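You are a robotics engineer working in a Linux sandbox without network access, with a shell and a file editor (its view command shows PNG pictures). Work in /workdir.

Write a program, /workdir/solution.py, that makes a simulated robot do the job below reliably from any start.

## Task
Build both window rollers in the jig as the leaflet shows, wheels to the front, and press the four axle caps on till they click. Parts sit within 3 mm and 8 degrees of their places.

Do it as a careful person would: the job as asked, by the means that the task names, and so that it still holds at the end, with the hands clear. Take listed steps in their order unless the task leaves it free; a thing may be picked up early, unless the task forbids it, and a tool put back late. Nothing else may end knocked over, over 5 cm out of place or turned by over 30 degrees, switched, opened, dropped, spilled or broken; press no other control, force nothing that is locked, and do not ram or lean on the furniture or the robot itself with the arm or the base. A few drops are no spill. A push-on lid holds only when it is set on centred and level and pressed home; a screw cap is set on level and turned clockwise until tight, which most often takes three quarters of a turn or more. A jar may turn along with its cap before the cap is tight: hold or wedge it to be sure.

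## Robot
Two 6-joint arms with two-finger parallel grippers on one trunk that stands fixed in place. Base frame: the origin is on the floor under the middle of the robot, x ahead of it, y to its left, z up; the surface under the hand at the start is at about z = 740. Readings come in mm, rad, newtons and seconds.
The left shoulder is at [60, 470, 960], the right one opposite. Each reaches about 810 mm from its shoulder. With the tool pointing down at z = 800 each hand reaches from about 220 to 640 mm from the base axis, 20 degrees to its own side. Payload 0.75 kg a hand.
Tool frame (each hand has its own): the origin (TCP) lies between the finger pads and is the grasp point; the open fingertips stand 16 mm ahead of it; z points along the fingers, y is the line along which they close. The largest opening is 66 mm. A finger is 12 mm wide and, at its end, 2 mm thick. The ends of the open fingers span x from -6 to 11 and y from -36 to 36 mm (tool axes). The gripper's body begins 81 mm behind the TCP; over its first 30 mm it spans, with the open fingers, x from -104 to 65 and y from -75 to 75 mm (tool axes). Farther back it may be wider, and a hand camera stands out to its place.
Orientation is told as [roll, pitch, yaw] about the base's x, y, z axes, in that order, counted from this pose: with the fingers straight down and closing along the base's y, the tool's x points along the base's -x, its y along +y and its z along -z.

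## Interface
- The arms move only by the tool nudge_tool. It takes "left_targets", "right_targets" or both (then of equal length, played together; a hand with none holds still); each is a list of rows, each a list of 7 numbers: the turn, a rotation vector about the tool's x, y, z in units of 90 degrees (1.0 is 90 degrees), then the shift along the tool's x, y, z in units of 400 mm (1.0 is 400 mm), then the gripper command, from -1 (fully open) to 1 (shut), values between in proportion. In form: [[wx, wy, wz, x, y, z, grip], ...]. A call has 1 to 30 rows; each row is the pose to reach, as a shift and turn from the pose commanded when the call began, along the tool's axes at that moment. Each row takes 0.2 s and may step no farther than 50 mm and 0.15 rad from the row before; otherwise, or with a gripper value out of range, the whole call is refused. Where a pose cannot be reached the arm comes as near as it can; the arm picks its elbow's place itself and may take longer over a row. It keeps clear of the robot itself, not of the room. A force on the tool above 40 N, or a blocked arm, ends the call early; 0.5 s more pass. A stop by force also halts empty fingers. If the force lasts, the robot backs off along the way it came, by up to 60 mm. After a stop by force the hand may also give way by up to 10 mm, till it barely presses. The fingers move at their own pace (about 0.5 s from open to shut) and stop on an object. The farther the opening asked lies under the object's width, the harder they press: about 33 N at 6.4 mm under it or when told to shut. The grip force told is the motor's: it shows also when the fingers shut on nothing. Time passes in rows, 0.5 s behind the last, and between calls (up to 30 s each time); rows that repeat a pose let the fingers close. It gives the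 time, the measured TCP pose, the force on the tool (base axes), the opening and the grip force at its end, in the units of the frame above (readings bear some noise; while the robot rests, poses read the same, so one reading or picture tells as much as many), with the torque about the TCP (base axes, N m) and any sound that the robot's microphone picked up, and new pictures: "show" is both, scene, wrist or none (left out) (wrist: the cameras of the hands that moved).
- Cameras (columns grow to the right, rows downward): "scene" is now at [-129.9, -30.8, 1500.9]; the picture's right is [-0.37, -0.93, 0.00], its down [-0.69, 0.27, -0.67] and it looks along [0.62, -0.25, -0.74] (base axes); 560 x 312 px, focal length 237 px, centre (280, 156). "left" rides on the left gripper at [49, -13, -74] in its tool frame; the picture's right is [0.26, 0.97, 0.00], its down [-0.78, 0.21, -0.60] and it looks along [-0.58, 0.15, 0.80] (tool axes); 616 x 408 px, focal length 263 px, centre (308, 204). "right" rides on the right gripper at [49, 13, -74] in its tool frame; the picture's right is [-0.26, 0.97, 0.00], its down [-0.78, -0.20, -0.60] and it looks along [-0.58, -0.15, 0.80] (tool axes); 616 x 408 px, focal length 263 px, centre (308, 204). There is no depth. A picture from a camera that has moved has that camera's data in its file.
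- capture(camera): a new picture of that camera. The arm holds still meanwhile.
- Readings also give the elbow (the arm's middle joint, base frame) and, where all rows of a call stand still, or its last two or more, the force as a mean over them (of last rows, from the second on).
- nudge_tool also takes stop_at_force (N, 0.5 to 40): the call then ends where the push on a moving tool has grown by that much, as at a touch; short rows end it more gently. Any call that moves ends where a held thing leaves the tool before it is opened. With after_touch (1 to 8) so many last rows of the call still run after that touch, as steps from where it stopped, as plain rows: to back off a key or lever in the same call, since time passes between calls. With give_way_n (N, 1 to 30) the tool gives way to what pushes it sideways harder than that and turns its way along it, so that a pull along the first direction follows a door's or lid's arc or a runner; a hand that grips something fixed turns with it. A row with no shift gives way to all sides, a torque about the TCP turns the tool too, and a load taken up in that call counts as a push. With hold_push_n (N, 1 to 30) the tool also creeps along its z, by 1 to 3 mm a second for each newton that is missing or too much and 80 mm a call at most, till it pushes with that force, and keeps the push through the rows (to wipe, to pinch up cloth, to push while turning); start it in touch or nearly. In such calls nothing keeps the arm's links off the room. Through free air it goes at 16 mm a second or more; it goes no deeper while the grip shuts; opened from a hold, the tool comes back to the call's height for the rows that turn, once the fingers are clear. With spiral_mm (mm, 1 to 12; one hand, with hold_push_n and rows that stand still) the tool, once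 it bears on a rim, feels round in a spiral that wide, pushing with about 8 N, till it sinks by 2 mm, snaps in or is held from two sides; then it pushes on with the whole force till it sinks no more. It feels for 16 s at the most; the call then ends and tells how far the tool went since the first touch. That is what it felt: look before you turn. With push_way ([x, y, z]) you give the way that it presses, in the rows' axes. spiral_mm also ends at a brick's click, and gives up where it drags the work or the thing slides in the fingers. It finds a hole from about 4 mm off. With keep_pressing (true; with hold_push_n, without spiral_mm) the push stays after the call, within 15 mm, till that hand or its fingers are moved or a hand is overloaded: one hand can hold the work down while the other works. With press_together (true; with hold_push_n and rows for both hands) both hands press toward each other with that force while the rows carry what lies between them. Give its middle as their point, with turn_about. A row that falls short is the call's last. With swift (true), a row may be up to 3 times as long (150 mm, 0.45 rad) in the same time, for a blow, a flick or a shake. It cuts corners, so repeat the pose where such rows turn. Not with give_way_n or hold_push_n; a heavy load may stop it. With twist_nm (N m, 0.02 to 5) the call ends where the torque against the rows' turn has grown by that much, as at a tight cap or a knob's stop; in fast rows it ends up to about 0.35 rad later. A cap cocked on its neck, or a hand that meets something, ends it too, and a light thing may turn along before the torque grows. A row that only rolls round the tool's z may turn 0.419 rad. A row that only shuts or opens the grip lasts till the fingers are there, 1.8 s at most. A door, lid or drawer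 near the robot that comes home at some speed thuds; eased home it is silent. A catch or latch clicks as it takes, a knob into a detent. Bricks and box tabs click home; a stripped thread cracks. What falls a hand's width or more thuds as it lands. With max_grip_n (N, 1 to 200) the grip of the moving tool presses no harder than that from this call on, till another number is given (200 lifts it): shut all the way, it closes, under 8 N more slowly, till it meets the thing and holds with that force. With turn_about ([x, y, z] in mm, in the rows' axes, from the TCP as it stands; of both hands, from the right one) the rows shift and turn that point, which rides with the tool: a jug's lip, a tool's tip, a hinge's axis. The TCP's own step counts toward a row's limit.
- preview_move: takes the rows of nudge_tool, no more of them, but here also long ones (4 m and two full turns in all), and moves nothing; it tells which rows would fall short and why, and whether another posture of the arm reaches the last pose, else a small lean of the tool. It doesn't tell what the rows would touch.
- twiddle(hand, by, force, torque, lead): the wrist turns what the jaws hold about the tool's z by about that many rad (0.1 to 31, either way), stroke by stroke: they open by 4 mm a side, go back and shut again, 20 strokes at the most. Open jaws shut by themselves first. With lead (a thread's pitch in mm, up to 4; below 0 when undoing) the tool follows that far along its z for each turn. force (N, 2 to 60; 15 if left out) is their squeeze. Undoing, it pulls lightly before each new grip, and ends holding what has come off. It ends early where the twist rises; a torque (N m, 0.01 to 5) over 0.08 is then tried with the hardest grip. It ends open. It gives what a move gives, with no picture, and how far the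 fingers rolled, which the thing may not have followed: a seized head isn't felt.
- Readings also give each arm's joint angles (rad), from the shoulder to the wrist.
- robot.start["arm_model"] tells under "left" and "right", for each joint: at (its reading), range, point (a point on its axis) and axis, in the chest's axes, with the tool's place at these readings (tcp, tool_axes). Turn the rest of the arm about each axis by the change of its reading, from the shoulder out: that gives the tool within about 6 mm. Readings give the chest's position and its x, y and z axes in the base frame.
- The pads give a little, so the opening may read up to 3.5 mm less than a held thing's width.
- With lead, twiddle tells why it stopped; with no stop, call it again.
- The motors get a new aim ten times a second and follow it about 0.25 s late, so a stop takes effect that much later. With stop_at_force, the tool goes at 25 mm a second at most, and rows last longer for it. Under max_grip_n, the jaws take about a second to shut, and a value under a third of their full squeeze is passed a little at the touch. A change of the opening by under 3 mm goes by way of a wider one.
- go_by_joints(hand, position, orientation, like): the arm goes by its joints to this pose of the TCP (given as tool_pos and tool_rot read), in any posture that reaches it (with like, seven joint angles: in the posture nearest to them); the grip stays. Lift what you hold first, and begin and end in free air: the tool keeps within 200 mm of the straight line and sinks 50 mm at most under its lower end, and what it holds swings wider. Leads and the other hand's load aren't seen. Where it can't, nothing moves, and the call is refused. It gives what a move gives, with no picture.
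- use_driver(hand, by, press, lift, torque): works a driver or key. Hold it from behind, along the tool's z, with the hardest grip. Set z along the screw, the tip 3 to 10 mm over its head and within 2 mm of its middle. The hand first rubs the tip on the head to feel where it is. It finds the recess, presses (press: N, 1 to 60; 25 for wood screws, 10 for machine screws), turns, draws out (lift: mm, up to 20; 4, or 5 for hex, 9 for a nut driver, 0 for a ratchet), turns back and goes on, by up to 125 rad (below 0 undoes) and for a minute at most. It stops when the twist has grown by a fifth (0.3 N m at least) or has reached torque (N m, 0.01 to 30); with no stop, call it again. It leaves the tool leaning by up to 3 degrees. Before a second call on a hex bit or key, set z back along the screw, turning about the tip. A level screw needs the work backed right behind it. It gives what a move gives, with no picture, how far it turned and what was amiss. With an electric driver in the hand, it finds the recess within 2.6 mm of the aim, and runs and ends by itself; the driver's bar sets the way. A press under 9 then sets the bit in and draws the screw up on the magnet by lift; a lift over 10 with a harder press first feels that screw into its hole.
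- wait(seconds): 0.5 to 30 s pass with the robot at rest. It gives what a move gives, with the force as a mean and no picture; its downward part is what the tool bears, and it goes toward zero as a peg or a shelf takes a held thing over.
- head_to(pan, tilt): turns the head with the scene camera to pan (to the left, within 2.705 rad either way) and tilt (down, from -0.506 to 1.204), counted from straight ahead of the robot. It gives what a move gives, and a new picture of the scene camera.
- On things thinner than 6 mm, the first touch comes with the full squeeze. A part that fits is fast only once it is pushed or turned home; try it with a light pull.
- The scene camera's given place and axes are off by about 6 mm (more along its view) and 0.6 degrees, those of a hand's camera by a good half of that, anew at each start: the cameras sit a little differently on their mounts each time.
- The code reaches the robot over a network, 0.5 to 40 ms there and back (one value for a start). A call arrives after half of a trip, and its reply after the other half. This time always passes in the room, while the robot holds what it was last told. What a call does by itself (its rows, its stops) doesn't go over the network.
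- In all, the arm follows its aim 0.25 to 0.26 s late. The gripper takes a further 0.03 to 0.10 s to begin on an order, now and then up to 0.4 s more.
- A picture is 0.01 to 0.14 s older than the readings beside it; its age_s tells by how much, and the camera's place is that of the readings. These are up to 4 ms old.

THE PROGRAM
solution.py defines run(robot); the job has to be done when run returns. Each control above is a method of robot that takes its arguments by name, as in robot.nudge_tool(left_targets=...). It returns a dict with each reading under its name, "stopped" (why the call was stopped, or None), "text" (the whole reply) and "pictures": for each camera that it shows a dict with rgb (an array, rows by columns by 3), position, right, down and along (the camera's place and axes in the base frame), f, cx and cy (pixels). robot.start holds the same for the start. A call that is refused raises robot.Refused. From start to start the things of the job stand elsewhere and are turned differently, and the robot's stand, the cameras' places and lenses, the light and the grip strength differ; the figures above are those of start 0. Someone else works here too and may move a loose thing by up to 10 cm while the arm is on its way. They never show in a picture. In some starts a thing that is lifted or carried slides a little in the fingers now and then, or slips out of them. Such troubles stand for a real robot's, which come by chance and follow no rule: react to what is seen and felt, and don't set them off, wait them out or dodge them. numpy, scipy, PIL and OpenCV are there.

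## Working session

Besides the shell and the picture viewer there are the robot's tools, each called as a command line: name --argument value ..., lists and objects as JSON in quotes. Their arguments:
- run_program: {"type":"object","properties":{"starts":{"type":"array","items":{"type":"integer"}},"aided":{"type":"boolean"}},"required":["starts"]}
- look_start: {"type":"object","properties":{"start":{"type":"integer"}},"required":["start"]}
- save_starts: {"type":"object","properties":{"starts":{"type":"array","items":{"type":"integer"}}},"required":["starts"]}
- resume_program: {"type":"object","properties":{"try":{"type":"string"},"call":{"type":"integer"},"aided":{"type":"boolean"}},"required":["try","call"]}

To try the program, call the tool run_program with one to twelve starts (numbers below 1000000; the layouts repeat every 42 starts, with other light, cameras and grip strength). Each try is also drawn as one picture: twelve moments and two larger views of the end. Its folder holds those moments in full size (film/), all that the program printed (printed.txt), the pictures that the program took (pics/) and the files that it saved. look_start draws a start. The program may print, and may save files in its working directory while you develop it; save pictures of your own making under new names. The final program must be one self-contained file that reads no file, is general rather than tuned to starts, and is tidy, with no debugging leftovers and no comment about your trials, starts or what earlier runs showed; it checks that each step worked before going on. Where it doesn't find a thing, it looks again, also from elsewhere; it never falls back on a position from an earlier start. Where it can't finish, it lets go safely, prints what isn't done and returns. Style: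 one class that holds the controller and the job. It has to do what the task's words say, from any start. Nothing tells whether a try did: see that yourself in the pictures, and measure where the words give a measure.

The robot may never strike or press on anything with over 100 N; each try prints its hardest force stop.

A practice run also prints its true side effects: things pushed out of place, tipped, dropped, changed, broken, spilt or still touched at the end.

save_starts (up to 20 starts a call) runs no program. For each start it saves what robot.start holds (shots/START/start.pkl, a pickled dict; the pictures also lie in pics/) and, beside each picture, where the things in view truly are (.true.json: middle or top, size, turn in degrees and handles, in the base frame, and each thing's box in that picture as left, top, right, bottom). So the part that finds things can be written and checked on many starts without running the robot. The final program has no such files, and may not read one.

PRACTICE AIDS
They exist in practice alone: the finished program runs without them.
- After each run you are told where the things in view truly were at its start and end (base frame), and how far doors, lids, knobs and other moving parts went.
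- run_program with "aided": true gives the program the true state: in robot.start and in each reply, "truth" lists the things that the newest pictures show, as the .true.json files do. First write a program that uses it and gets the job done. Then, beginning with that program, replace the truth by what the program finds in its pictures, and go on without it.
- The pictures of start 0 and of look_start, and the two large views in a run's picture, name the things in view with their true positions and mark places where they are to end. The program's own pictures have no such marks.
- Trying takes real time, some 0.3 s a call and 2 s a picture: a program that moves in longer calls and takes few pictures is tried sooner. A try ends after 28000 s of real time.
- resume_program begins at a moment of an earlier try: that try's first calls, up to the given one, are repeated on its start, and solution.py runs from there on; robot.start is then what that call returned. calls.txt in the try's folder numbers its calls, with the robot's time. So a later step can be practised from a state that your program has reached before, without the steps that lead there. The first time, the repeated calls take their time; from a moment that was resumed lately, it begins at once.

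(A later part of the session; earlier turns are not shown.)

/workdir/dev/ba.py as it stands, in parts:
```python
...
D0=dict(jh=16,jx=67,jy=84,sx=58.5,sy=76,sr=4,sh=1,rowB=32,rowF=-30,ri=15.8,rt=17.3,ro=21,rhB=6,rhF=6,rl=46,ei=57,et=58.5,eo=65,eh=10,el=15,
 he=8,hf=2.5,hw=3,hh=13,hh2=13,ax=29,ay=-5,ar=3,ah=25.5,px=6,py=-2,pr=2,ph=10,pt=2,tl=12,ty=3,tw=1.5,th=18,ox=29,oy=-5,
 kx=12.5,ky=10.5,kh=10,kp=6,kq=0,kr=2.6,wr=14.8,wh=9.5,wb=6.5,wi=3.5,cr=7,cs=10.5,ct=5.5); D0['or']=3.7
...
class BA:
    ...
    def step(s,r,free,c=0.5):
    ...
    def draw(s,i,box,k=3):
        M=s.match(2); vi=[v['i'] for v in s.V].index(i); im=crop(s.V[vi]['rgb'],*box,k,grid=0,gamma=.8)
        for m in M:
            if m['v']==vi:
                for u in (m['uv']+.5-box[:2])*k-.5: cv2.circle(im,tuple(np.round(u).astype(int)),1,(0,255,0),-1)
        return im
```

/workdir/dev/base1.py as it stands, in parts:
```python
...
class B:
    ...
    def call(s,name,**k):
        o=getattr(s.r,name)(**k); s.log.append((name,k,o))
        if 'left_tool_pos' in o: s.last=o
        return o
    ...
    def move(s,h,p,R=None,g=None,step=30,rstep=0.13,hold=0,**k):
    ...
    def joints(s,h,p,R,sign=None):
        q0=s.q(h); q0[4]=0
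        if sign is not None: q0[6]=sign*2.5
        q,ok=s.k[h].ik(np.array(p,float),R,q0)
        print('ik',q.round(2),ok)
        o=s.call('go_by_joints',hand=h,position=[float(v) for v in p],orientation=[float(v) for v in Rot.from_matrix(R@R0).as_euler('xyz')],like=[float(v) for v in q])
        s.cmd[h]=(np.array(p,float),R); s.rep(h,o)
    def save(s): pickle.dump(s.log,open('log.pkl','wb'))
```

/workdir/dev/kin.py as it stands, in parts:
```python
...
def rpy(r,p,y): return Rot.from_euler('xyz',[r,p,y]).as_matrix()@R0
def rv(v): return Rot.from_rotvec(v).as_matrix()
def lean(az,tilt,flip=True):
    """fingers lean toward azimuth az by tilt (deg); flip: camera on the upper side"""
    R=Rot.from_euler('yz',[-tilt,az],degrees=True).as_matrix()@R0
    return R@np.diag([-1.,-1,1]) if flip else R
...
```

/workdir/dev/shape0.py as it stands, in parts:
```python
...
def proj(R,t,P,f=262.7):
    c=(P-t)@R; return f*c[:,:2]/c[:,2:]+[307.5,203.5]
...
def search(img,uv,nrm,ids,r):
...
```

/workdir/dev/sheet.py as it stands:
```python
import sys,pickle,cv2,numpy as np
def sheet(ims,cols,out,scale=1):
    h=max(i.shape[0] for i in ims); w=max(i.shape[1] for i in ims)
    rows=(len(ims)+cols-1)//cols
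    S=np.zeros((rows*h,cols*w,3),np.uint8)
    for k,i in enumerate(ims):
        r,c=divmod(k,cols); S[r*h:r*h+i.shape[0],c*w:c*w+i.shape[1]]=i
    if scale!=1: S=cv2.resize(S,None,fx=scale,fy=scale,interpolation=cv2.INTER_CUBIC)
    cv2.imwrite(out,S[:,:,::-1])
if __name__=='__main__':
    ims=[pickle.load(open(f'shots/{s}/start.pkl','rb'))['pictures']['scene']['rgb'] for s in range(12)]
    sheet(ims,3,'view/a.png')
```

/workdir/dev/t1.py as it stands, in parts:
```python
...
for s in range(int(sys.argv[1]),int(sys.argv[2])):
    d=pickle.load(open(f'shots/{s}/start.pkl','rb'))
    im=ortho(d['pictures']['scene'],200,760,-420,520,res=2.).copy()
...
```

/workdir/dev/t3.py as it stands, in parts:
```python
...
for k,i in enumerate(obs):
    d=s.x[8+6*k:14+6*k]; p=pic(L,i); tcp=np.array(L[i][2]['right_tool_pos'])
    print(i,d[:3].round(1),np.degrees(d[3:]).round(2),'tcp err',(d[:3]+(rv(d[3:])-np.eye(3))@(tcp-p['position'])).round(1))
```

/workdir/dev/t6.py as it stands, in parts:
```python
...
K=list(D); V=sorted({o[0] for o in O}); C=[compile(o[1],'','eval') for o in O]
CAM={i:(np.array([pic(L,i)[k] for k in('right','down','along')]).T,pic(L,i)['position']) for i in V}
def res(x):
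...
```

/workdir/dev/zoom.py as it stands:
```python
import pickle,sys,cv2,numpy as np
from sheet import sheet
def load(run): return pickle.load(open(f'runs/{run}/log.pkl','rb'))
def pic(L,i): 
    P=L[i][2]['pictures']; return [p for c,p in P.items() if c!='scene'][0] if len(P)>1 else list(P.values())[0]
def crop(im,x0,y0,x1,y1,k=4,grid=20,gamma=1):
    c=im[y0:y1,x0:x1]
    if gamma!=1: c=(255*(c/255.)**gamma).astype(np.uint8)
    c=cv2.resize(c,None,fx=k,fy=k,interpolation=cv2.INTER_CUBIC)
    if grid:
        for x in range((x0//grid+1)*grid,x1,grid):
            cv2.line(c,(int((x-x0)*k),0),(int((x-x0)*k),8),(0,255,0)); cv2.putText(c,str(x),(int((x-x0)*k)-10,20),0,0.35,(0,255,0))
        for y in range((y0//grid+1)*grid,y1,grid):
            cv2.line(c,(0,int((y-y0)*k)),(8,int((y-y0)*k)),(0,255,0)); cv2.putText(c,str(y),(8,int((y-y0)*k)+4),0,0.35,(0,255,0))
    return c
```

View /workdir/view/a.png

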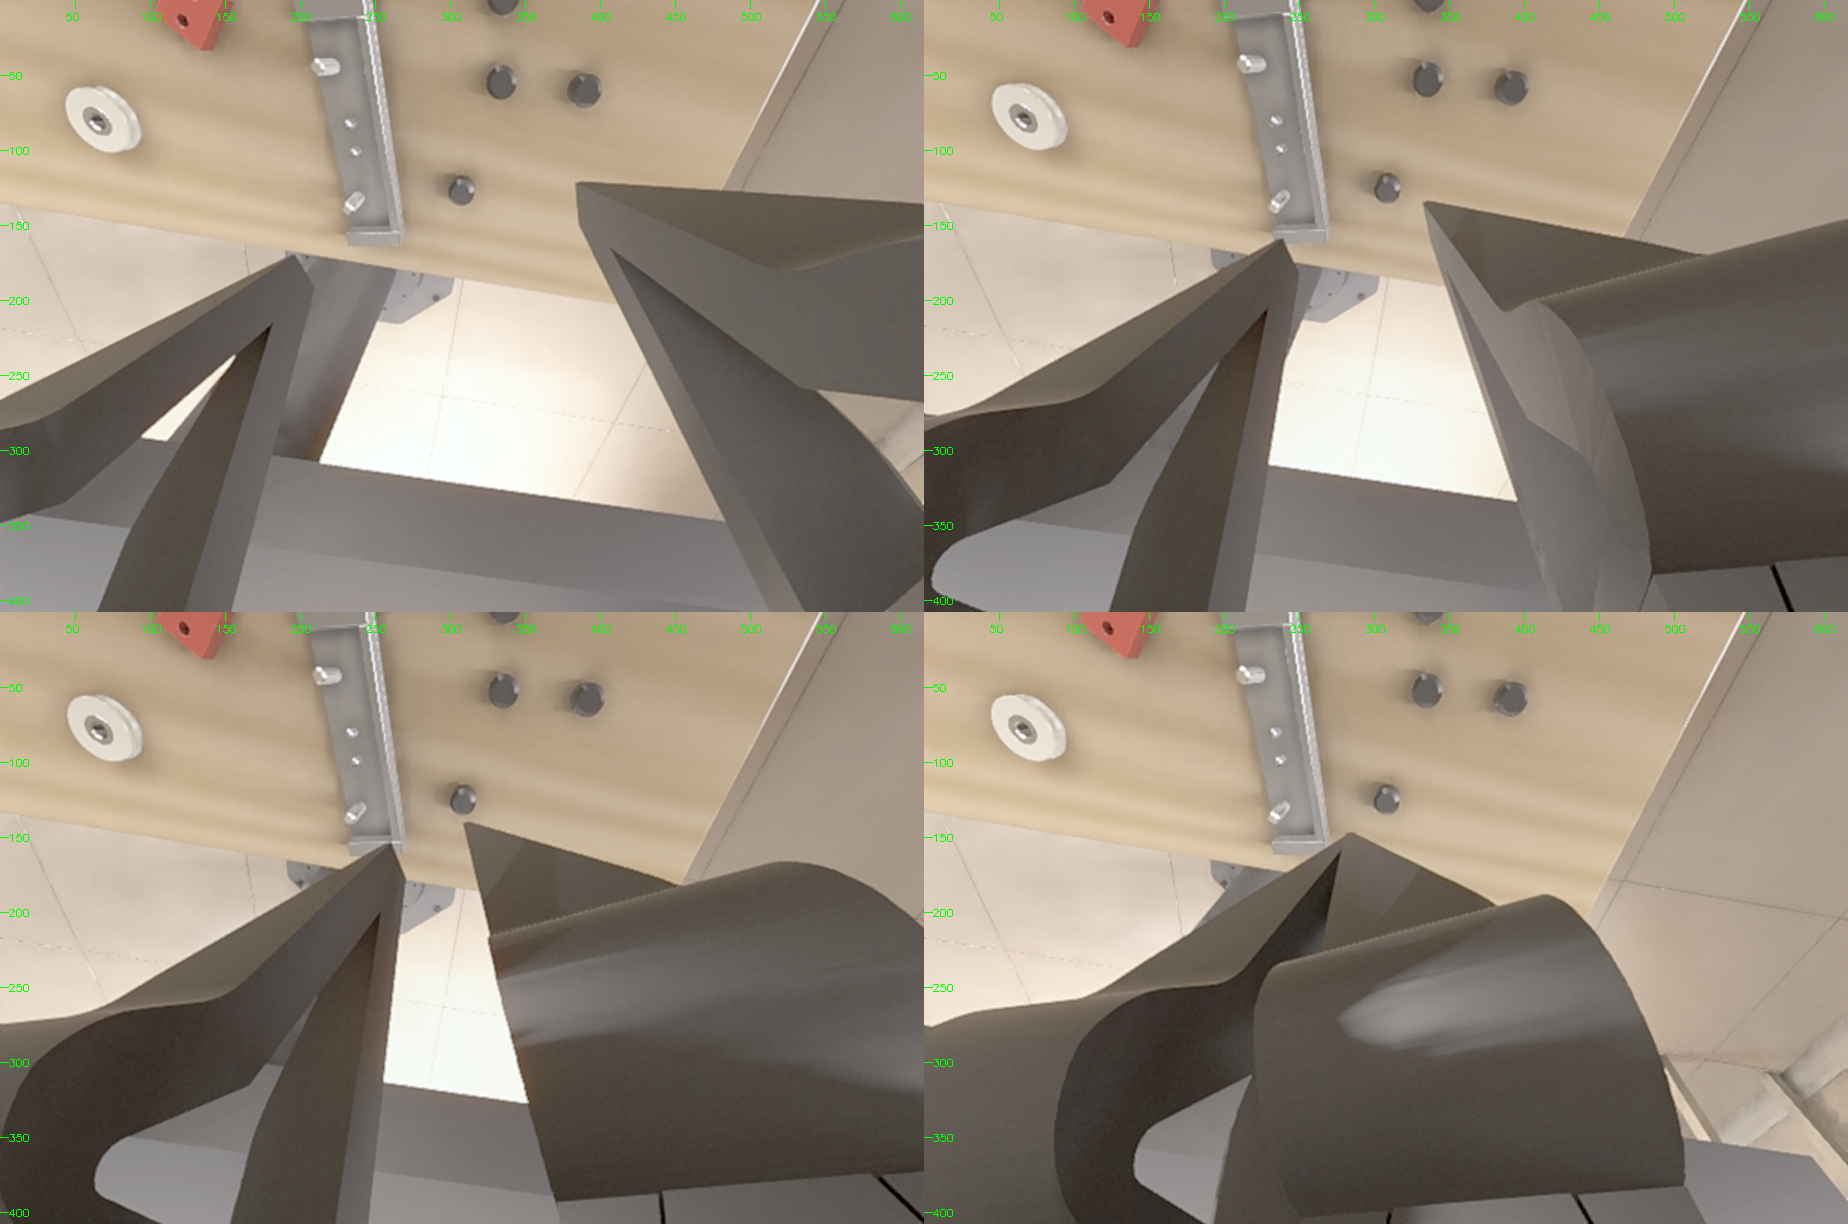

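```bash
cd /workdir; cat dev/kin.py dev/base1.py > solution.py; cat >> solution.py <<'E'
def run(robot):
  b=B(robot)
  try:
    b.move('left',[380,200,1080],rpy(0,0,0))
    def horiz(spin): return rv([0,0,np.radians(45)])@rv([np.radians(spin),0,0])@lean(0,90,False)
    b.joints('right',[440,-20,900],horiz(0),0)
    b.joints('left',[430,-10,1020],lean(-45,36),1)
    for spin in (0,90,180,-90):
        if spin==-90: b.move('right',[440,-20,900],horiz(90)); b.move('right',[440,-20,900],horiz(0))
        if spin==180: spin=165
        b.move('right',[440,-20,900],horiz(spin),hold=3,g=0)
        b.call('capture',camera='left')
    b.move('left',[380,-60,1060],lean(-45,36),hold=2,show='wrist')
    b.move('right',[440,-20,900],horiz(0),hold=3,g=0)
    b.call('capture',camera='left')
  finally: b.save()
E
```

```text
(no output)
```

run_program --starts '[0]'

```text
start 0: the program ran to its end; ended at 33 s after 16 calls; force stops 0; side effects: none; picture: runs/008_start0/film.png
truly, at the start (base frame, mm): roller housing middle [560.0, 159.0, 753.0], turned -117.0 degrees; red spacer middle [480.0, 243.0, 745.0], turned -6.0 degrees; gold cover plate middle [599.0, -188.0, 749.0], turned 179.0 degrees; nylon wheel middle [475.0, 175.0, 745.0], turned 117.0 degrees; nylon wheel middle [462.0, 102.0, 745.0], turned 110.0 degrees; roller housing middle [416.0, -158.0, 753.0], turned -168.0 degrees; red spacer middle [457.0, -83.0, 745.0], turned 147.0 degrees; gold cover plate middle [537.0, -284.0, 749.0], turned 76.0 degrees; nylon wheel middle [398.0, 170.0, 745.0], turned 69.0 degrees; nylon wheel middle [402.0, -26.0, 745.0], turned 38.0 degrees; black axle cap middle [451.0, -223.0, 746.0], turned 100.0 degrees; black axle cap middle [453.0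, -262.0, 746.0], turned 66.0 degrees; black axle cap middle [482.0, -217.0, 746.0], turned 78.0 degrees; black axle cap middle [398.0, -213.0, 746.0], turned -55.0 degrees; clear filter housing middle [540.0, 304.0, 802.0], turned 90.0 degrees; swan neck spout middle [400.0, 377.0, 810.0], turned -90.0 degrees
truly, at the end (base frame, mm): roller housing middle [560.0, 159.0, 753.0], turned -117.0 degrees; red spacer middle [480.0, 243.0, 745.0], turned -6.0 degrees; gold cover plate middle [599.0, -188.0, 749.0], turned 179.0 degrees; nylon wheel middle [475.0, 175.0, 745.0], turned 117.0 degrees; nylon wheel middle [462.0, 102.0, 745.0], turned 110.0 degrees; roller housing middle [416.0, -158.0, 753.0], turned -168.0 degrees; red spacer middle [457.0, -83.0, 745.0], turned 147.0 degrees; gold cover plate middle [537.0, -284.0, 749.0], turned 76.0 degrees; nylon wheel middle [398.0, 170.0, 745.0], turned 69.0 degrees; nylon wheel middle [402.0, -26.0, 745.0], turned 38.0 degrees; black axle cap middle [451.0, -223.0, 746.0], turned 100.0 degrees; black axle cap middle [453.0, -262.0, 746.0], turned 66.0 degrees; black axle cap middle [482.0, -217.0, 746.0], turned 78.0 degrees; roller leaflet middle [757.0, -54.0, 883.0], turned -90.0 degrees; clear filter housing middle [540.0, 304.0, 802.0], turned 90.0 degrees; clear filter housing middle [488.0, 389.0, 802.0], turned 90.0 degrees
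1 left cmd [ 380.  200. 1080.] err [-0.4 -2.5 -9.4] [0.8  0.8  0.22] F [2.0, -1.3, -2.3] w 66.0 t 1.6 None [0.71 0.23 1.24 0.   1.7  0.71] []
ik [ 0.91  0.68  0.    1.92  0.15 -1.03 -0.08] True
2 right cmd [440. -20. 900.] err [ 0.9 -0.9 -5.2] [-0.59  0.83 -0.14] F [1.4, 1.2, 1.9] w 66.0 t 5.1 None [ 0.91  0.68  1.92  0.15 -1.01 -0.08] []
ik [ 0.94  0.48  0.    1.16 -0.12  0.89  3.35] True
3 left cmd [ 430.  -10. 1020.] err [-2.   0.8 -9.5] [ 1.15  0.41 -0.16] F [-4.0, 5.4, -1.7] w 66.0 t 9.3 None [ 0.95  0.48  1.17  3.02 -0.89  0.21] []
4 right cmd [440. -20. 900.] err [ 0.3 -1.2 -6.2] [-0.74  0.51 -0.19] F [0.5, 0.5, 1.4] w 32.9 t 10.8 None [ 0.91  0.69  1.92  0.15 -1.02 -0.08] []
6 right cmd [440. -20. 900.] err [-0.6 -1.2 -8.1] [-0.88  0.64 -0.21] F [0.4, 0.6, -0.2] w 32.9 t 14.6 None [ 0.91  0.69  1.92  0.15 -1.02  1.49] []
8 right cmd [440. -20. 900.] err [-0.8 -1.3 -8.4] [-0.86  0.68 -0.19] F [-0.3, -0.5, 1.7] w 32.9 t 18.0 None [ 0.91  0.69  1.92  0.15 -1.02  2.8 ] []
10 right cmd [440. -20. 900.] err [-0.9 -1.2 -8.6] [-0.6   1.    0.08] F [-0.1, -1.8, 0.7] w 32.9 t 20.7 None [ 0.91  0.69  1.92  0.14 -1.02  1.5 ] []
11 right cmd [440. -20. 900.] err [-1.1 -1.2 -9. ] [-0.63  0.88  0.09] F [-0.2, 0.8, 0.7] w 32.9 t 23.9 None [ 0.91  0.69  1.92  0.14 -1.02 -0.07] []
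12 right cmd [440. -20. 900.] err [-1.6 -1.1 -8.7] [-0.8   0.64  0.22] F [-0.4, 0.7, 1.1] w 32.9 t 27.7 None [ 0.91  0.69  1.92  0.15 -1.03 -1.65] []
14 left cmd [ 380.  -60. 1060.] err [ -1.4   1.7 -11.2] [ 1.03  0.7  -0.13] F [-3.6, 7.8, -2.1] w 66.0 t 29.2 None [ 1.08  0.55  0.92  2.95 -1.09  0.33] []
15 right cmd [440. -20. 900.] err [-1.  -2.1 -9.7] [-0.99  0.66 -0.08] F [-0.2, 0.3, 0.9] w 32.9 t 33.0 None [ 0.91  0.69  1.92  0.15 -1.03 -0.08] []
```

```bash
cd /workdir; cat > dev/t7.py <<'E'
from zoom import *
L=load('008_start0')
ims=[crop(L[i][2]['pictures']['left']['rgb'],0,0,616,408,1.5,grid=50,gamma=.6) for i in (5,7,13,16)]
sheet(ims,2,'view/a.png')
E
python3 dev/t7.py
```

```text
(no output)
```

View /workdir/view/a.png

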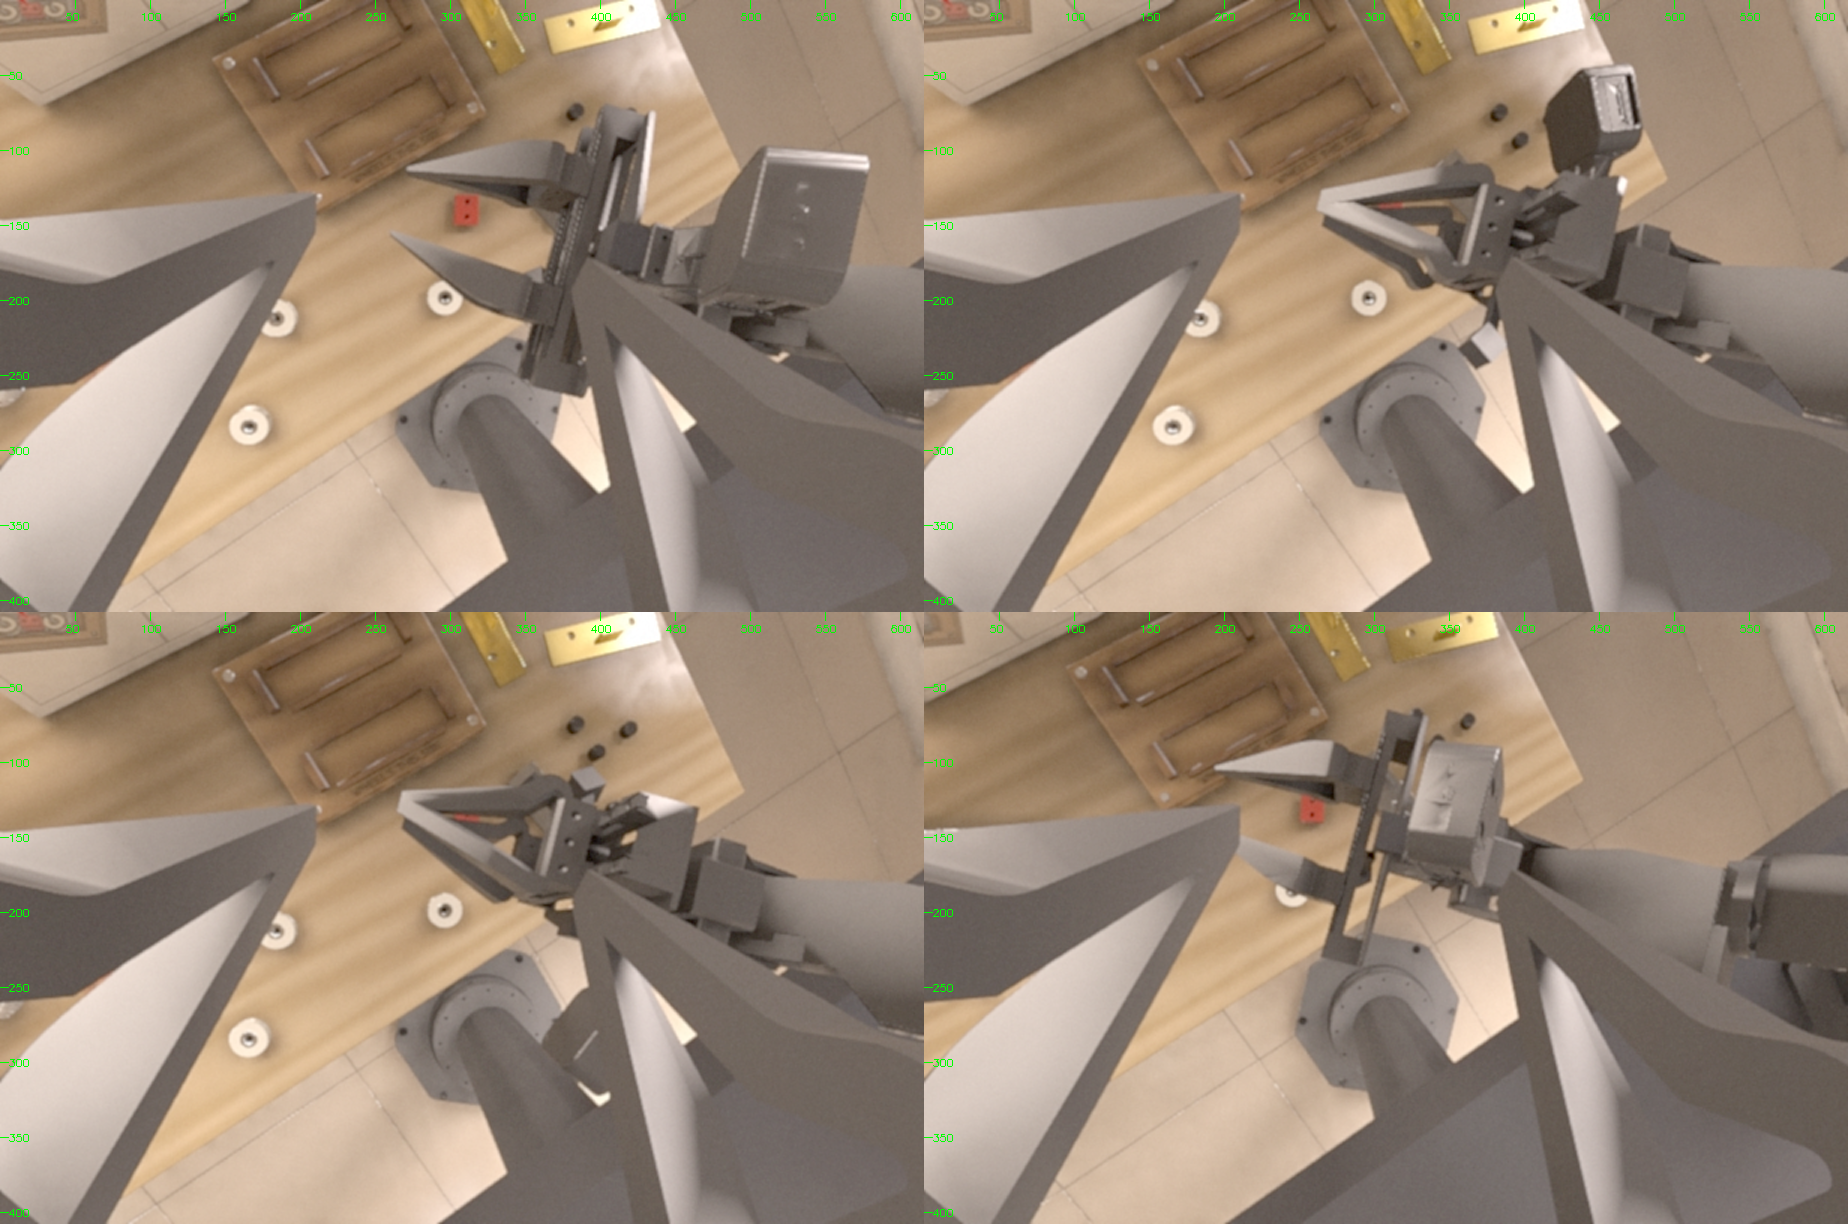

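```bash
cd /workdir; cat > dev/t8.py <<'E'
from zoom import *
from kin import *
L=load('008_start0')
def rect(i,plane,val,k=4):
    p=L[i][2]['pictures']['left']; o=L[i-1][2]; t=np.array(o['right_tool_pos']); R=rpy(*o['right_tool_rot'])
    zs=np.arange(35,-150,-1/k); ws=np.arange(-120,90,1/k) if plane=='y' else np.arange(-90,90,1/k)
    W,Z=np.meshgrid(ws,zs,indexing='ij'); V=np.full_like(W,val)
    P=np.stack([W,V,Z] if plane=='y' else [V,W,Z],-1)@R.T+t-p['position']; a=P@p['along']
    im=cv2.remap(p['rgb'],(307.5+p['f']*(P@p['right'])/a).astype(np.float32),(203.5+p['f']*(P@p['down'])/a).astype(np.float32),cv2.INTER_CUBIC)
    im=(255*(im/255)**.6).astype(np.uint8)
    for z in range(20,-150,-20):
        for w in range(-120,90,20):
            cv2.circle(im,(int((35-z)*k),int((w-ws[0])*k)),2,(0,255,0),-1)
        cv2.putText(im,str(z),(int((35-z)*k)-8,12),0,.4,(0,255,0))
    for w in range(-100,90,20): cv2.putText(im,str(w),(0,int((w-ws[0])*k)+4),0,.4,(0,255,0))
    print(i,'cam in tool',(R.T@(p['position']-t)).round())
    return im
sheet([rect(7,'y',-20,3.3),rect(13,'y',20,3.3),rect(5,'x',-5,3.3)],3,'view/a.png')
E
python3 dev/t8.py
```

```text
7 cam in tool [ 17. 207.   9.]
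13 cam in tool [ -16. -207.   10.]
5 cam in tool [-205.   18.    9.]
```

View /workdir/view/a.png

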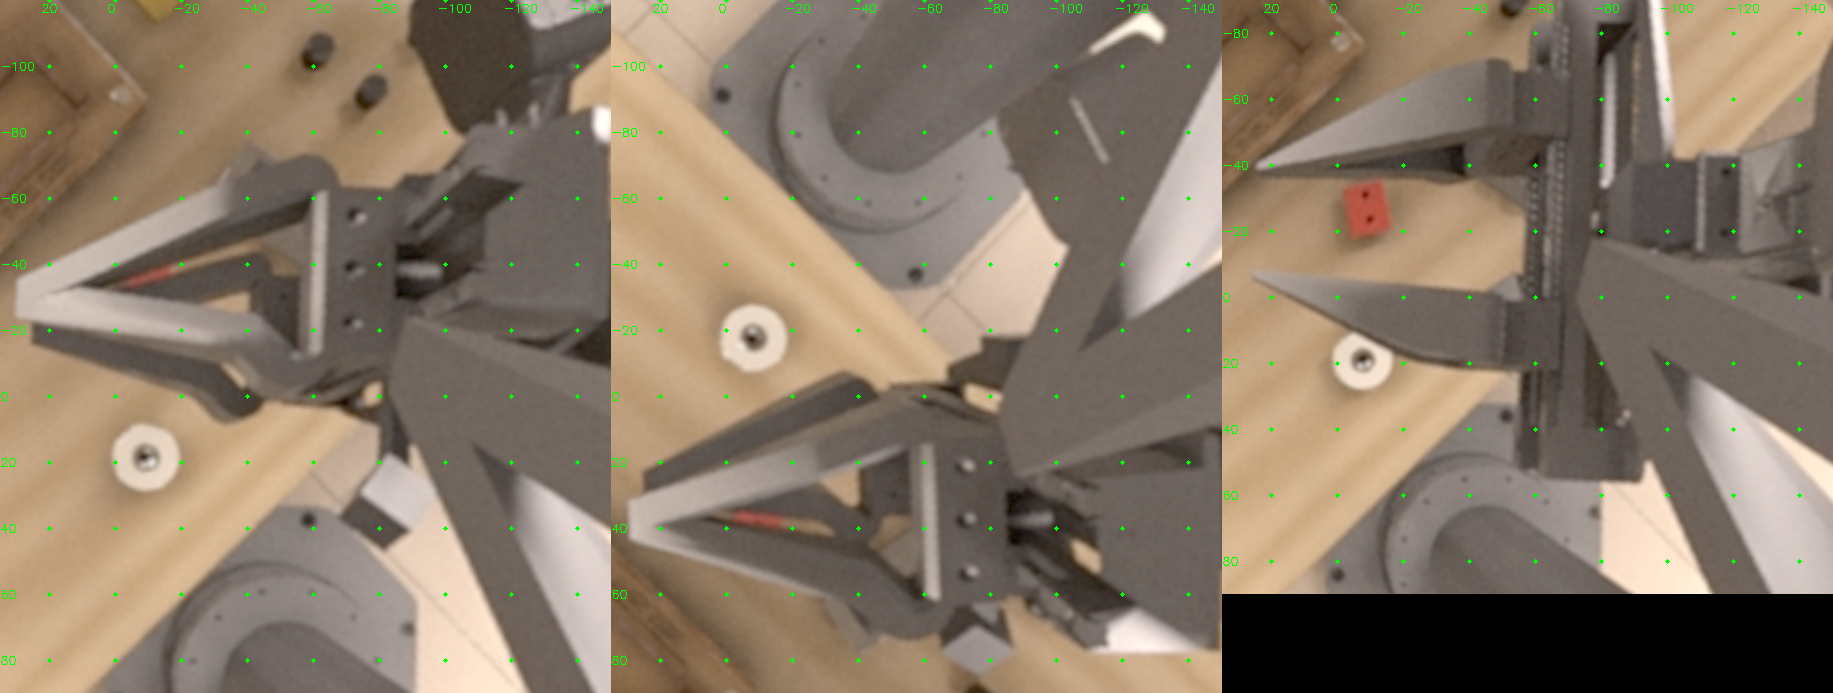

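```bash
cd /workdir; sed -i "s/ws=np.arange(-120,90,1\/k)/ws=np.arange(-150,50,1\/k)/; s/range(-120,90,20)/range(-140,90,20)/; s/range(-100,90,20)/range(-140,90,20)/; s/^sheet.*/sheet([rect(7,'y',19,4),rect(7,'y',0,4)],2,'view\/a.png')/" dev/t8.py; python3 dev/t8.py
```

```text
7 cam in tool [ 17. 207.   9.]
7 cam in tool [ 17. 207.   9.]
```

View /workdir/view/a.png

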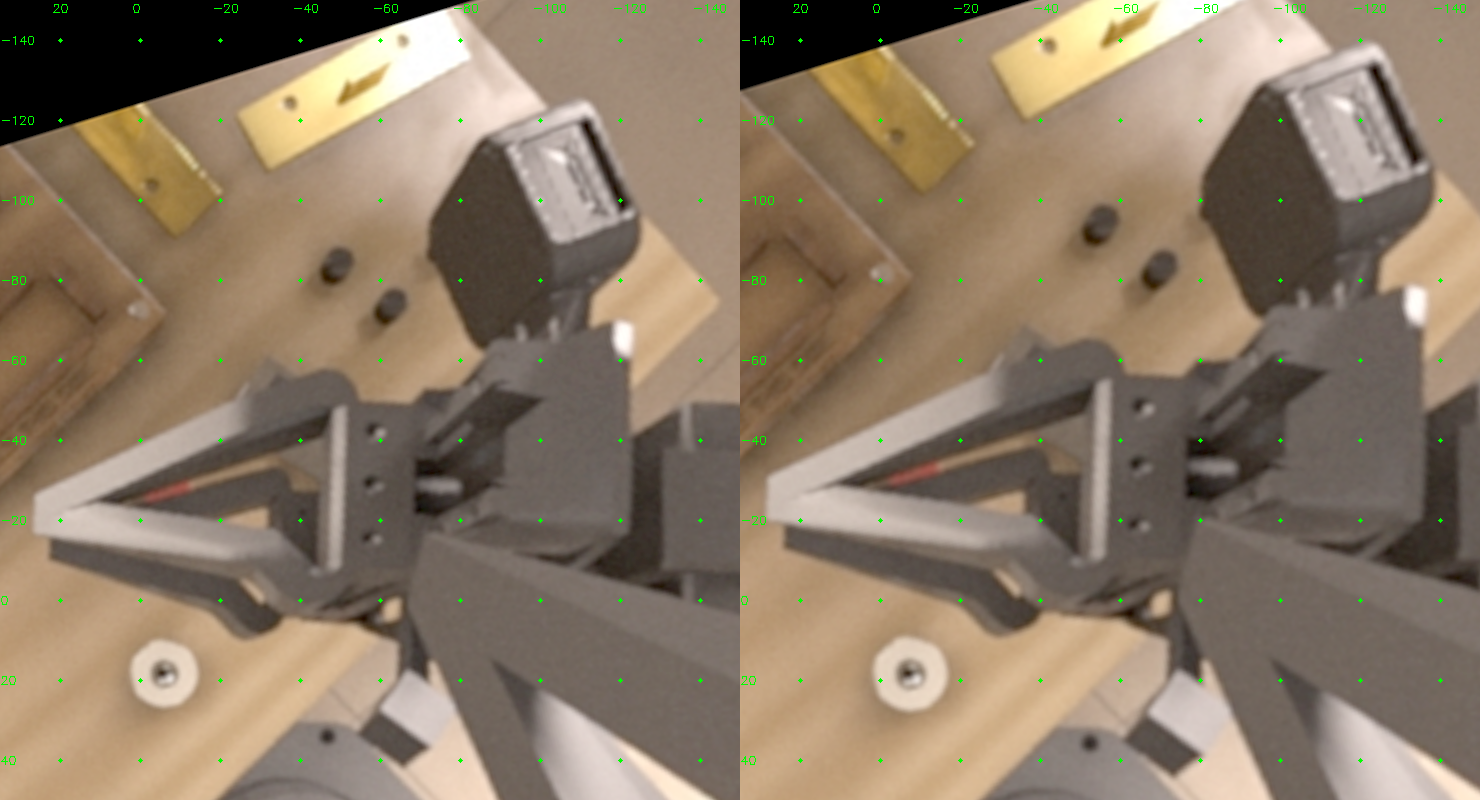

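```bash
cd /workdir; cat > dev/t4.py <<'E'
from ba import *
L=load('006_start6')
c0=pickle.load(open('dev/c0.pkl','rb'))
for i in (10,11,13,15,16): c0[i]=np.r_[3,3.8,.4,np.radians([-.4,-.2,.55])]
c0[24]=c0[20]; c0[25]=c0[21]
D=dict(D0); D.update(jh=16.5,jx=66.3,jy=83.4,sx=57.9,sy=75.9,sh=.6,rowB=34,rowF=-34,ri=15.6,rt=16.75,ro=21.4,rhB=3.6,rhF=3.6,rl=50,ei=56.8,et=57.7,eo=64.2,eh=7.4,he=7.7,hf=4.3,hw=4.3,hh=15,hh2=15,ax=31,ay=-7,ah=26,px=6.4,py=-3,ph=13,ox=31,oy=-7,kp=6.4,ar=2.8)
b=BA(L,list(range(3,17))+list(range(19,26)),D,[485.1,-54.3,0],c0)
for r in (6,5,4,3,3,2): print(b.step(r,[],r/3))
free='pt tl ty tw th ox oy or kx ky kh kp kq kr wr wh wb wi cr cs ct ax ay ar ah px py pr ph he hf hw hh hh2 sr jx jy sx sy'.split()
for r in (2.5,2.5,2,2,2,2,2,2): print(b.step(r,free,.5))
print({k:round(float(b.D[k]),2) for k in free})
pickle.dump(b,open('dev/b.pkl','wb'))
for v in b.V: print(v['i'],v['d'][:3].round(1),np.degrees(v['d'][3:]).round(2))
sheet([b.draw(22,(200,90,470,200),3),b.draw(12,(240,0,510,110),3),b.draw(16,(20,20,290,130),0.01+3) if 0 else b.draw(16,(20,150,290+60,260),2.45),b.draw(15,(260,80,600,190),2.38),b.draw(10,(200,50,470,200),3),b.draw(23,(260,0,530,150),3)],2,'view/a.png')
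E
time python3 dev/t4.py
```

```text
0.9940609425256415
0.661365131178306
0.551726669071319
0.48461361562651384
0.46868902302694837
0.4362918251139071
0.4363457450280006
0.3677833798551888
0.3431554208759209
0.33367762503807485
0.3261147960470747
0.32491208144974115
0.32289256648637377
0.32054752137528164
{'pt': 2.75, 'tl': 11.97, 'ty': 4.0, 'tw': 1.55, 'th': 17.32, 'ox': 31.11, 'oy': -7.07, 'or': 3.49, 'kx': 12.24, 'ky': 10.34, 'kh': 9.35, 'kp': 6.5, 'kq': -0.0, 'kr': 2.26, 'wr': 14.77, 'wh': 8.84, 'wb': 6.67, 'wi': 2.99, 'cr': 6.85, 'cs': 9.96, 'ct': 5.05, 'ax': 31.03, 'ay': -7.17, 'ar': 2.66, 'ah': 24.67, 'px': 6.48, 'py': -3.39, 'pr': 1.6, 'ph': 11.95, 'he': 7.77, 'hf': 3.96, 'hw': 4.64, 'hh': 13.98, 'hh2': 14.37, 'sr': 3.61, 'jx': 66.4, 'jy': 83.94, 'sx': 57.96, 'sy': 75.8}
3 [ 1.2  3.8 -0. ] [-0.5  -0.35  0.51]
4 [2.1 3.6 0. ] [-0.43 -0.37  0.46]
5 [1.4 4.6 0.1] [-0.62 -0.38  0.48]
6 [-0.3  4.4 -0.9] [-0.33 -0.09  0.66]
7 [ 3.3  2.6 -0.4] [-0.37 -0.23  0.56]
8 [ 0.5  3.8 -1. ] [-0.46 -0.15  0.56]
9 [3.3 3.4 0.8] [-0.27 -0.54  0.5 ]
10 [ 2.3  2.7 -0.9] [-0.04 -0.06  0.54]
11 [ 1.2  2.5 -1.7] [-0.24 -0.86  0.36]
12 [2.1 4.4 0.5] [-0.46 -0.86  0.53]
13 [ 3.3  3.5 -0.8] [-0.3   0.41  0.57]
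14 [ 2.4  3.8 -0.1] [-0.56 -0.57  0.57]
15 [ 1.6  3.3 -1.4] [-0.33 -0.31  0.61]
16 [ 1.8  3.4 -0.9] [-0.45 -0.62  0.55]
19 [-1.6 14.8 -1.9] [-3.57  1.2   6.85]
20 [-1.3 15.5 -2. ] [-3.59  1.04  7.02]
21 [-1.3 11.7 -0.2] [-2.54  1.49  6.57]
22 [ 0.7 13.7 -0. ] [-3.11  1.62  7.05]
23 [-6.   7.1 -0.3] [-2.18  1.32  6.53]
24 [-1.  14.9 -1.7] [-3.12  0.82  7.23]
25 [-1.6 11.4 -0. ] [-1.9   1.38  7.03]
real	0m23.469s
user	0m22.911s
sys	0m0.543s
```

View /workdir/view/a.png

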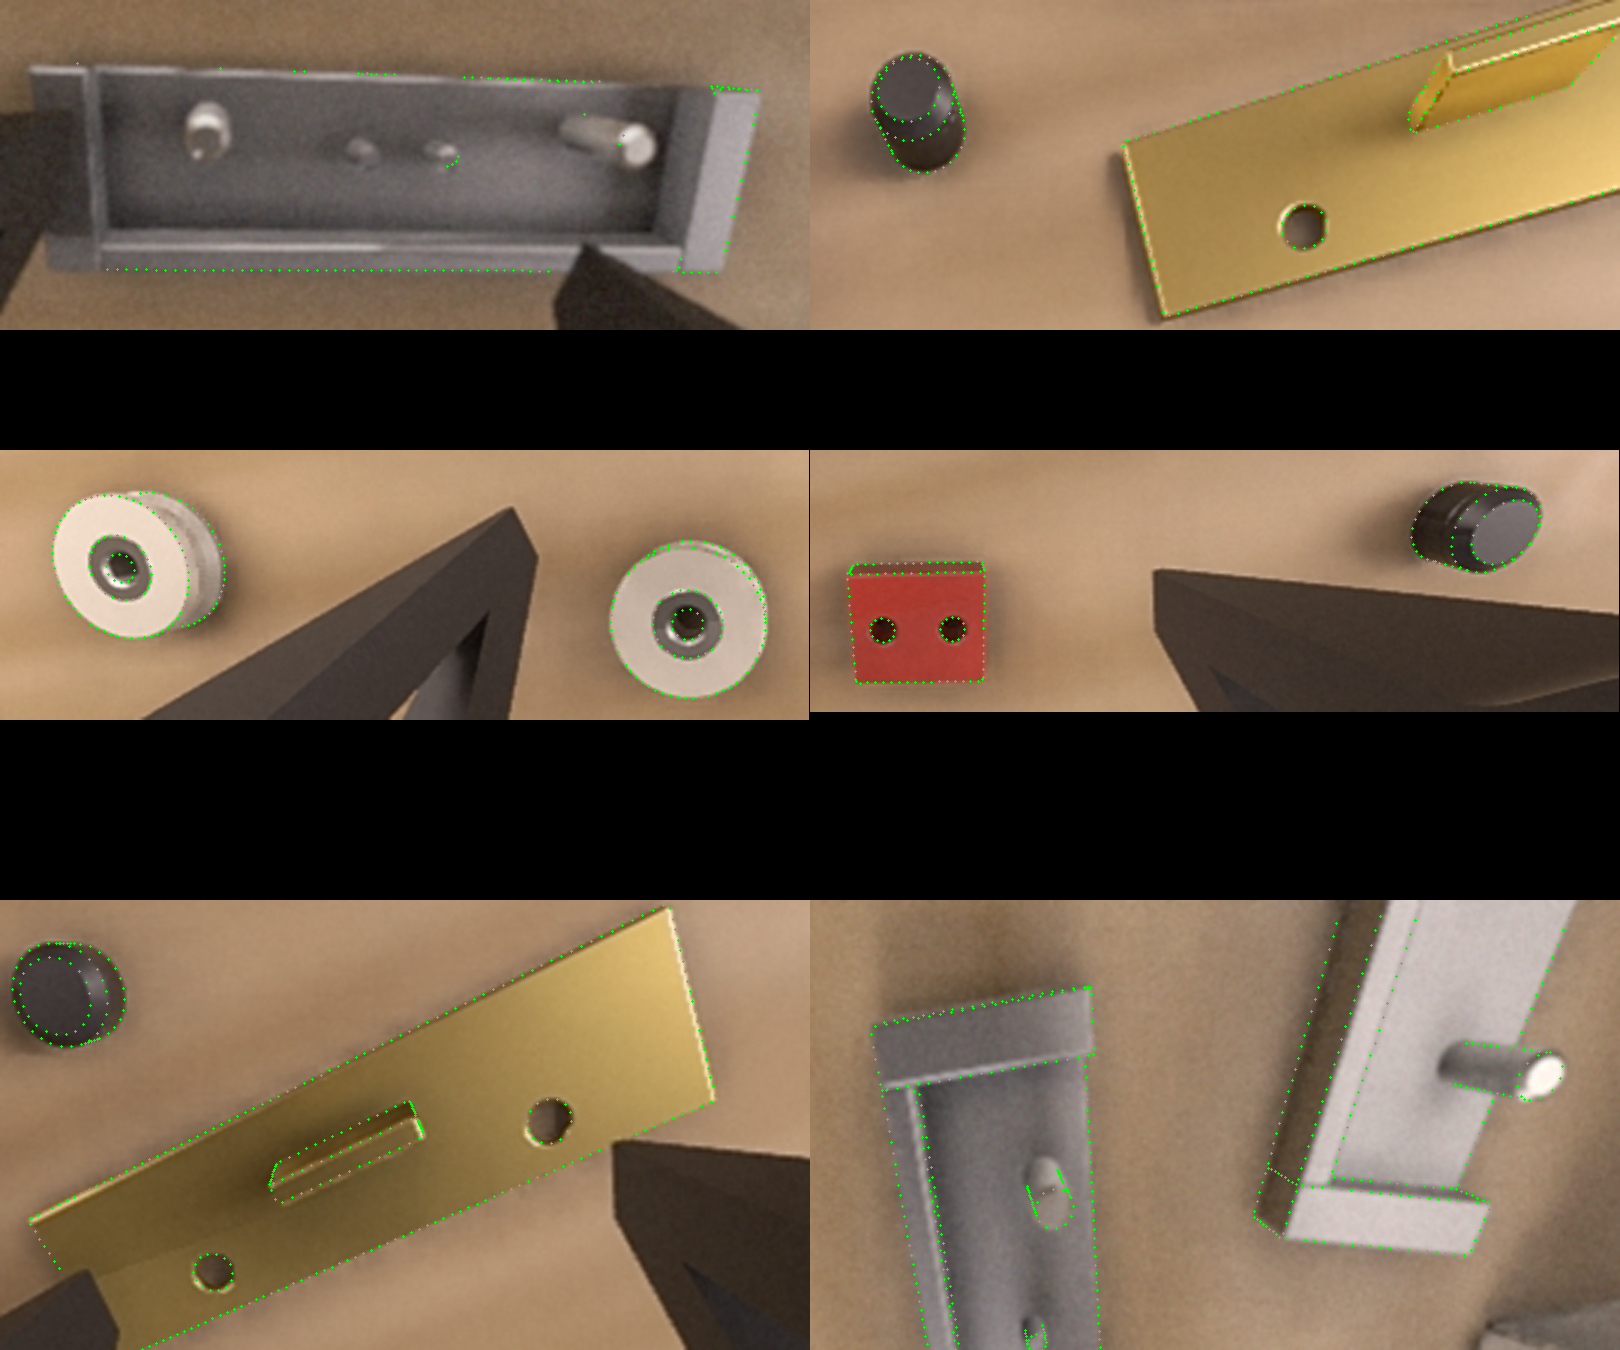

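```bash
cd /workdir; cat > dev/t9.py <<'E'
from zoom import *
from shape0 import *
from kin import rpy
from scipy.optimize import least_squares
from scipy.sparse import lil_matrix
def nominal(d,h,p):
    R=rpy(*d[h+'_tool_rot']); return R.T@np.array([p['right'],p['down'],p['along']]).T,R.T@(p['position']-d[h+'_tool_pos'])
G=[]
for s in range(44):
    d=pickle.load(open(f'shots/{s}/start.pkl','rb'))
    for h in ('left','right'): G.append(dict(h=h,key=(s,h),w=66,rgb=d['pictures'][h]['rgb'],N=nominal(d,h,d['pictures'][h])))
MN={h:(Rot.from_matrix([g['N'][0] for g in G if g['h']==h]).mean().as_matrix(),np.mean([g['N'][1] for g in G if g['h']==h],0)) for h in ('left','right')}
print(MN, np.std([g['N'][1] for g in G if g['h']=='left'],0))
L=load('007_start0')
for i in (73,74,75,76):
    for h in ('left','right'): G.append(dict(h=h,key=(0,h),w={73:66,74:49.5,75:33,76:16.5}[i]+(.4 if i in(74,76) else 0),rgb=L[i][2]['pictures'][h]['rgb']))
for g in G: g['img']=cv2.GaussianBlur(np.log(g['rgb'].astype(np.float32)+20),(0,0),.6)
keys=sorted({g['key'] for g in G})
# x: A(3) B(x,y) outerA(y) slopes: outer(x,y) lowinner(x,y)
F=np.array([7.5,0,16,-2.5,0,2,.33,.33,-.33,0])
def pts(F,g,side):
    A=F[:3]; B=np.array([F[3],F[4],F[2]]); Ao=np.array([F[0],F[5],F[2]])
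    t1=np.arange(2,36,1.5)[:,None]; t2=np.arange(2,50,2)[:,None]; t3=np.linspace(.2,.85,6)[:,None]
    d1=np.array([F[6],F[7],-1]); d2=np.array([F[8],F[9],-1])
    P=[Ao+t1*d1,B+t2*d2,A+t3*(B-A)]; T=[np.tile(d,(len(p),1)) for d,p in zip((d1,d2,B-A),P)]; I=np.concatenate([np.full(len(p),k) for k,p in enumerate(P)])
    P=np.vstack(P)+[0,g['w']/2,0]; return P*[1,side,1],np.vstack(T)*[1,side,1],I
def view(F,g,m):
    R,t=MN[g['h']]; R=rv(m[3:])@R; t=t+m[:3]; P,T,I=[np.concatenate(a) for a in zip(pts(F,g,1),pts(F,g,-1))]; I[len(I)//2:]+=3
    uv=proj(R,t,P); d=proj(R,t,P+.05*T)-uv; d/=np.linalg.norm(d,axis=1)[:,None]; return uv,np.c_[-d[:,1],d[:,0]],I
M={}
for g in G[:88]:
    gr=g['img'].mean(2); gx=cv2.Sobel(cv2.GaussianBlur(gr,(0,0),2),-1,1,0); gy=cv2.Sobel(cv2.GaussianBlur(gr,(0,0),2),-1,0,1); best=(-1,)
    for dz in range(-10,11,4):
        uv,n,I=view(F,g,np.r_[MN[g['h']][0][:,2]*dz,0,0,0]); sh=np.mgrid[-40:41:2,-40:41:2].reshape(2,-1).T
        q=np.clip((uv[None]+sh[:,None]).round().astype(int),0,[615,407]); sc=np.minimum(np.abs(gx[q[...,1],q[...,0]]*n[:,0]+gy[q[...,1],q[...,0]]*n[:,1]),.5).mean(1)
        if sc.max()>best[0]: best=(sc.max(),dz,sh[sc.argmax()])
    M[g['key']]=np.r_[MN[g['h']][0]@np.r_[-best[2]*95/263,best[1]],0,0,0]
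x=np.r_[F,np.ravel([M[k] for k in keys])]; nf=len(F)
for r in (12,10,8,6,4,3,2,2):
    for g in G:
        m=x[nf+6*keys.index(g['key']):][:6]; uv,n,I=view(x[:nf],g,m); ok=(uv>4).all(1)&(uv<[611,403]).all(1)
        if g['w']<60: ok&=((I>=3)==(g['h']=='right'))|((I%3==0)&(np.arange(len(I))%(len(I)//2)<10))
        off,st=search(g['img'],uv,n,I,r); g['t']=uv+n*off[:,None]; g['n']=n; g['wt']=ok*np.clip(st/.2,0,1)*(1 if g['w']>60 else 3)
    H=np.zeros((len(x),)*2); b=np.zeros(len(x)); rr=[]
    for g in G:
        k=nf+6*keys.index(g['key']); c=np.r_[np.arange(nf),k+np.arange(6)]; f=lambda y:((view(y[:nf],g,y[nf:])[0]-g['t'])*g['n']).sum(1)
        r0=f(x[c]); J=np.array([(f(x[c]+1e-4*e)-r0)/1e-4 for e in np.eye(len(c))]).T; w=g['wt']**2/(1+(r0/(r/4))**2); H[np.ix_(c,c)]+=J.T@(w[:,None]*J); b[c]+=J.T@(w*r0); rr.append(np.median(np.abs(r0[g['wt']>0])))
    pw=np.r_[np.full(nf,1e-2),np.tile([1/9]*3+[1/.005**2]*3,len(keys))]; x0=np.r_[F,np.zeros(len(x)-nf)]
    x-=np.linalg.solve(H+np.diag(pw),b+pw*(x-x0)); print(x[:nf].round(3),np.median(rr).round(2),np.max(rr).round(2))
m=x[nf:].reshape(-1,6); print('sd',m.std(0)*[1,1,1,57,57,57]); print('max',np.abs(m).max(0)*[1,1,1,57,57,57])
for h in ('left','right'): print(h,np.mean([v for k,v in zip(keys,m) if k[1]==h],0).round(3))
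print({k:v.round(3) for k,v in zip(keys,m) if k[0] in (0,6)})
pickle.dump((MN,dict(zip(keys,m)),x[:nf]),open('dev/mount.pkl','wb'))
E
time python3 dev/t9.py
```

```text
{'left': (array([[ 2.55869793e-01, -7.75681547e-01, -5.76930486e-01],
       [ 9.66711254e-01,  2.05303034e-01,  1.52708924e-01],
       [-7.91467677e-06, -5.96798795e-01,  8.02390926e-01]]), array([ 48.55044103, -12.92393177, -73.55763921])), 'right': (array([[-2.55979020e-01, -7.75763719e-01, -5.76771527e-01],
       [ 9.66682329e-01, -2.05343704e-01, -1.52837295e-01],
       [ 1.29226464e-04, -5.96677984e-01,  8.02480758e-01]]), array([ 48.57314224,  12.90185386, -73.42190681]))} [0.67054536 0.67935802 0.42307415]
[ 7.1230e+00  1.0650e+00  2.0823e+01 -3.3160e+00  1.4630e+00  3.9600e-01
  3.2400e-01  1.5900e-01 -2.7400e-01 -5.0000e-03] 3.12 5.23
[ 7.2480e+00  1.0440e+00  2.1934e+01 -3.1550e+00  1.3150e+00 -2.8100e-01
  3.0900e-01  1.9600e-01 -2.5500e-01  9.0000e-03] 1.88 4.98
[ 7.21   0.775 21.604 -2.768  0.826  0.548  0.306  0.188 -0.275  0.034] 1.0 3.04
[ 7.234  0.486 20.951 -2.331  0.379  1.483  0.306  0.174 -0.296  0.055] 0.7 2.26
[ 7.3510e+00  1.9600e-01  2.0149e+01 -1.9320e+00  1.0000e-02  2.1910e+00
  3.0200e-01  1.7100e-01 -3.1100e-01  6.9000e-02] 0.51 1.78
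[ 7.538 -0.    19.487 -1.614 -0.233  2.461  0.29   0.2   -0.327  0.081] 0.38 1.42
[ 7.697 -0.076 19.155 -1.509 -0.304  2.443  0.273  0.247 -0.336  0.087] 0.27 1.23
[ 7.723  0.033 19.358 -1.639 -0.199  2.297  0.25   0.308 -0.342  0.09 ] 0.23 1.14
sd [3.45809597 2.72898964 6.07176749 0.20759349 0.39285163 0.50042897]
max [ 7.30960109 10.16520756 18.24364973  0.7444967   3.43864245  3.14526957]
left [ 0.026  0.797  0.392 -0.     0.001  0.001]
right [-0.029 -0.708 -0.398 -0.    -0.001 -0.001]
{(0, 'left'): array([ 2.0380e+00,  1.0165e+01, -1.6950e+01, -1.3000e-02,  6.0000e-02,
        5.5000e-02]), (0, 'right'): array([-5.326e+00,  4.172e+00,  9.838e+00, -9.000e-03, -1.100e-02,
        5.000e-03]), (6, 'left'): array([ 1.738e+00,  1.071e+00, -2.227e+00,  1.000e-03, -0.000e+00,
       -1.000e-03]), (6, 'right'): array([-1.171e+00, -3.151e+00, -9.498e+00,  2.000e-03, -2.000e-03,
       -3.000e-03])}
real	0m12.798s
user	0m12.053s
sys	0m0.801s
```

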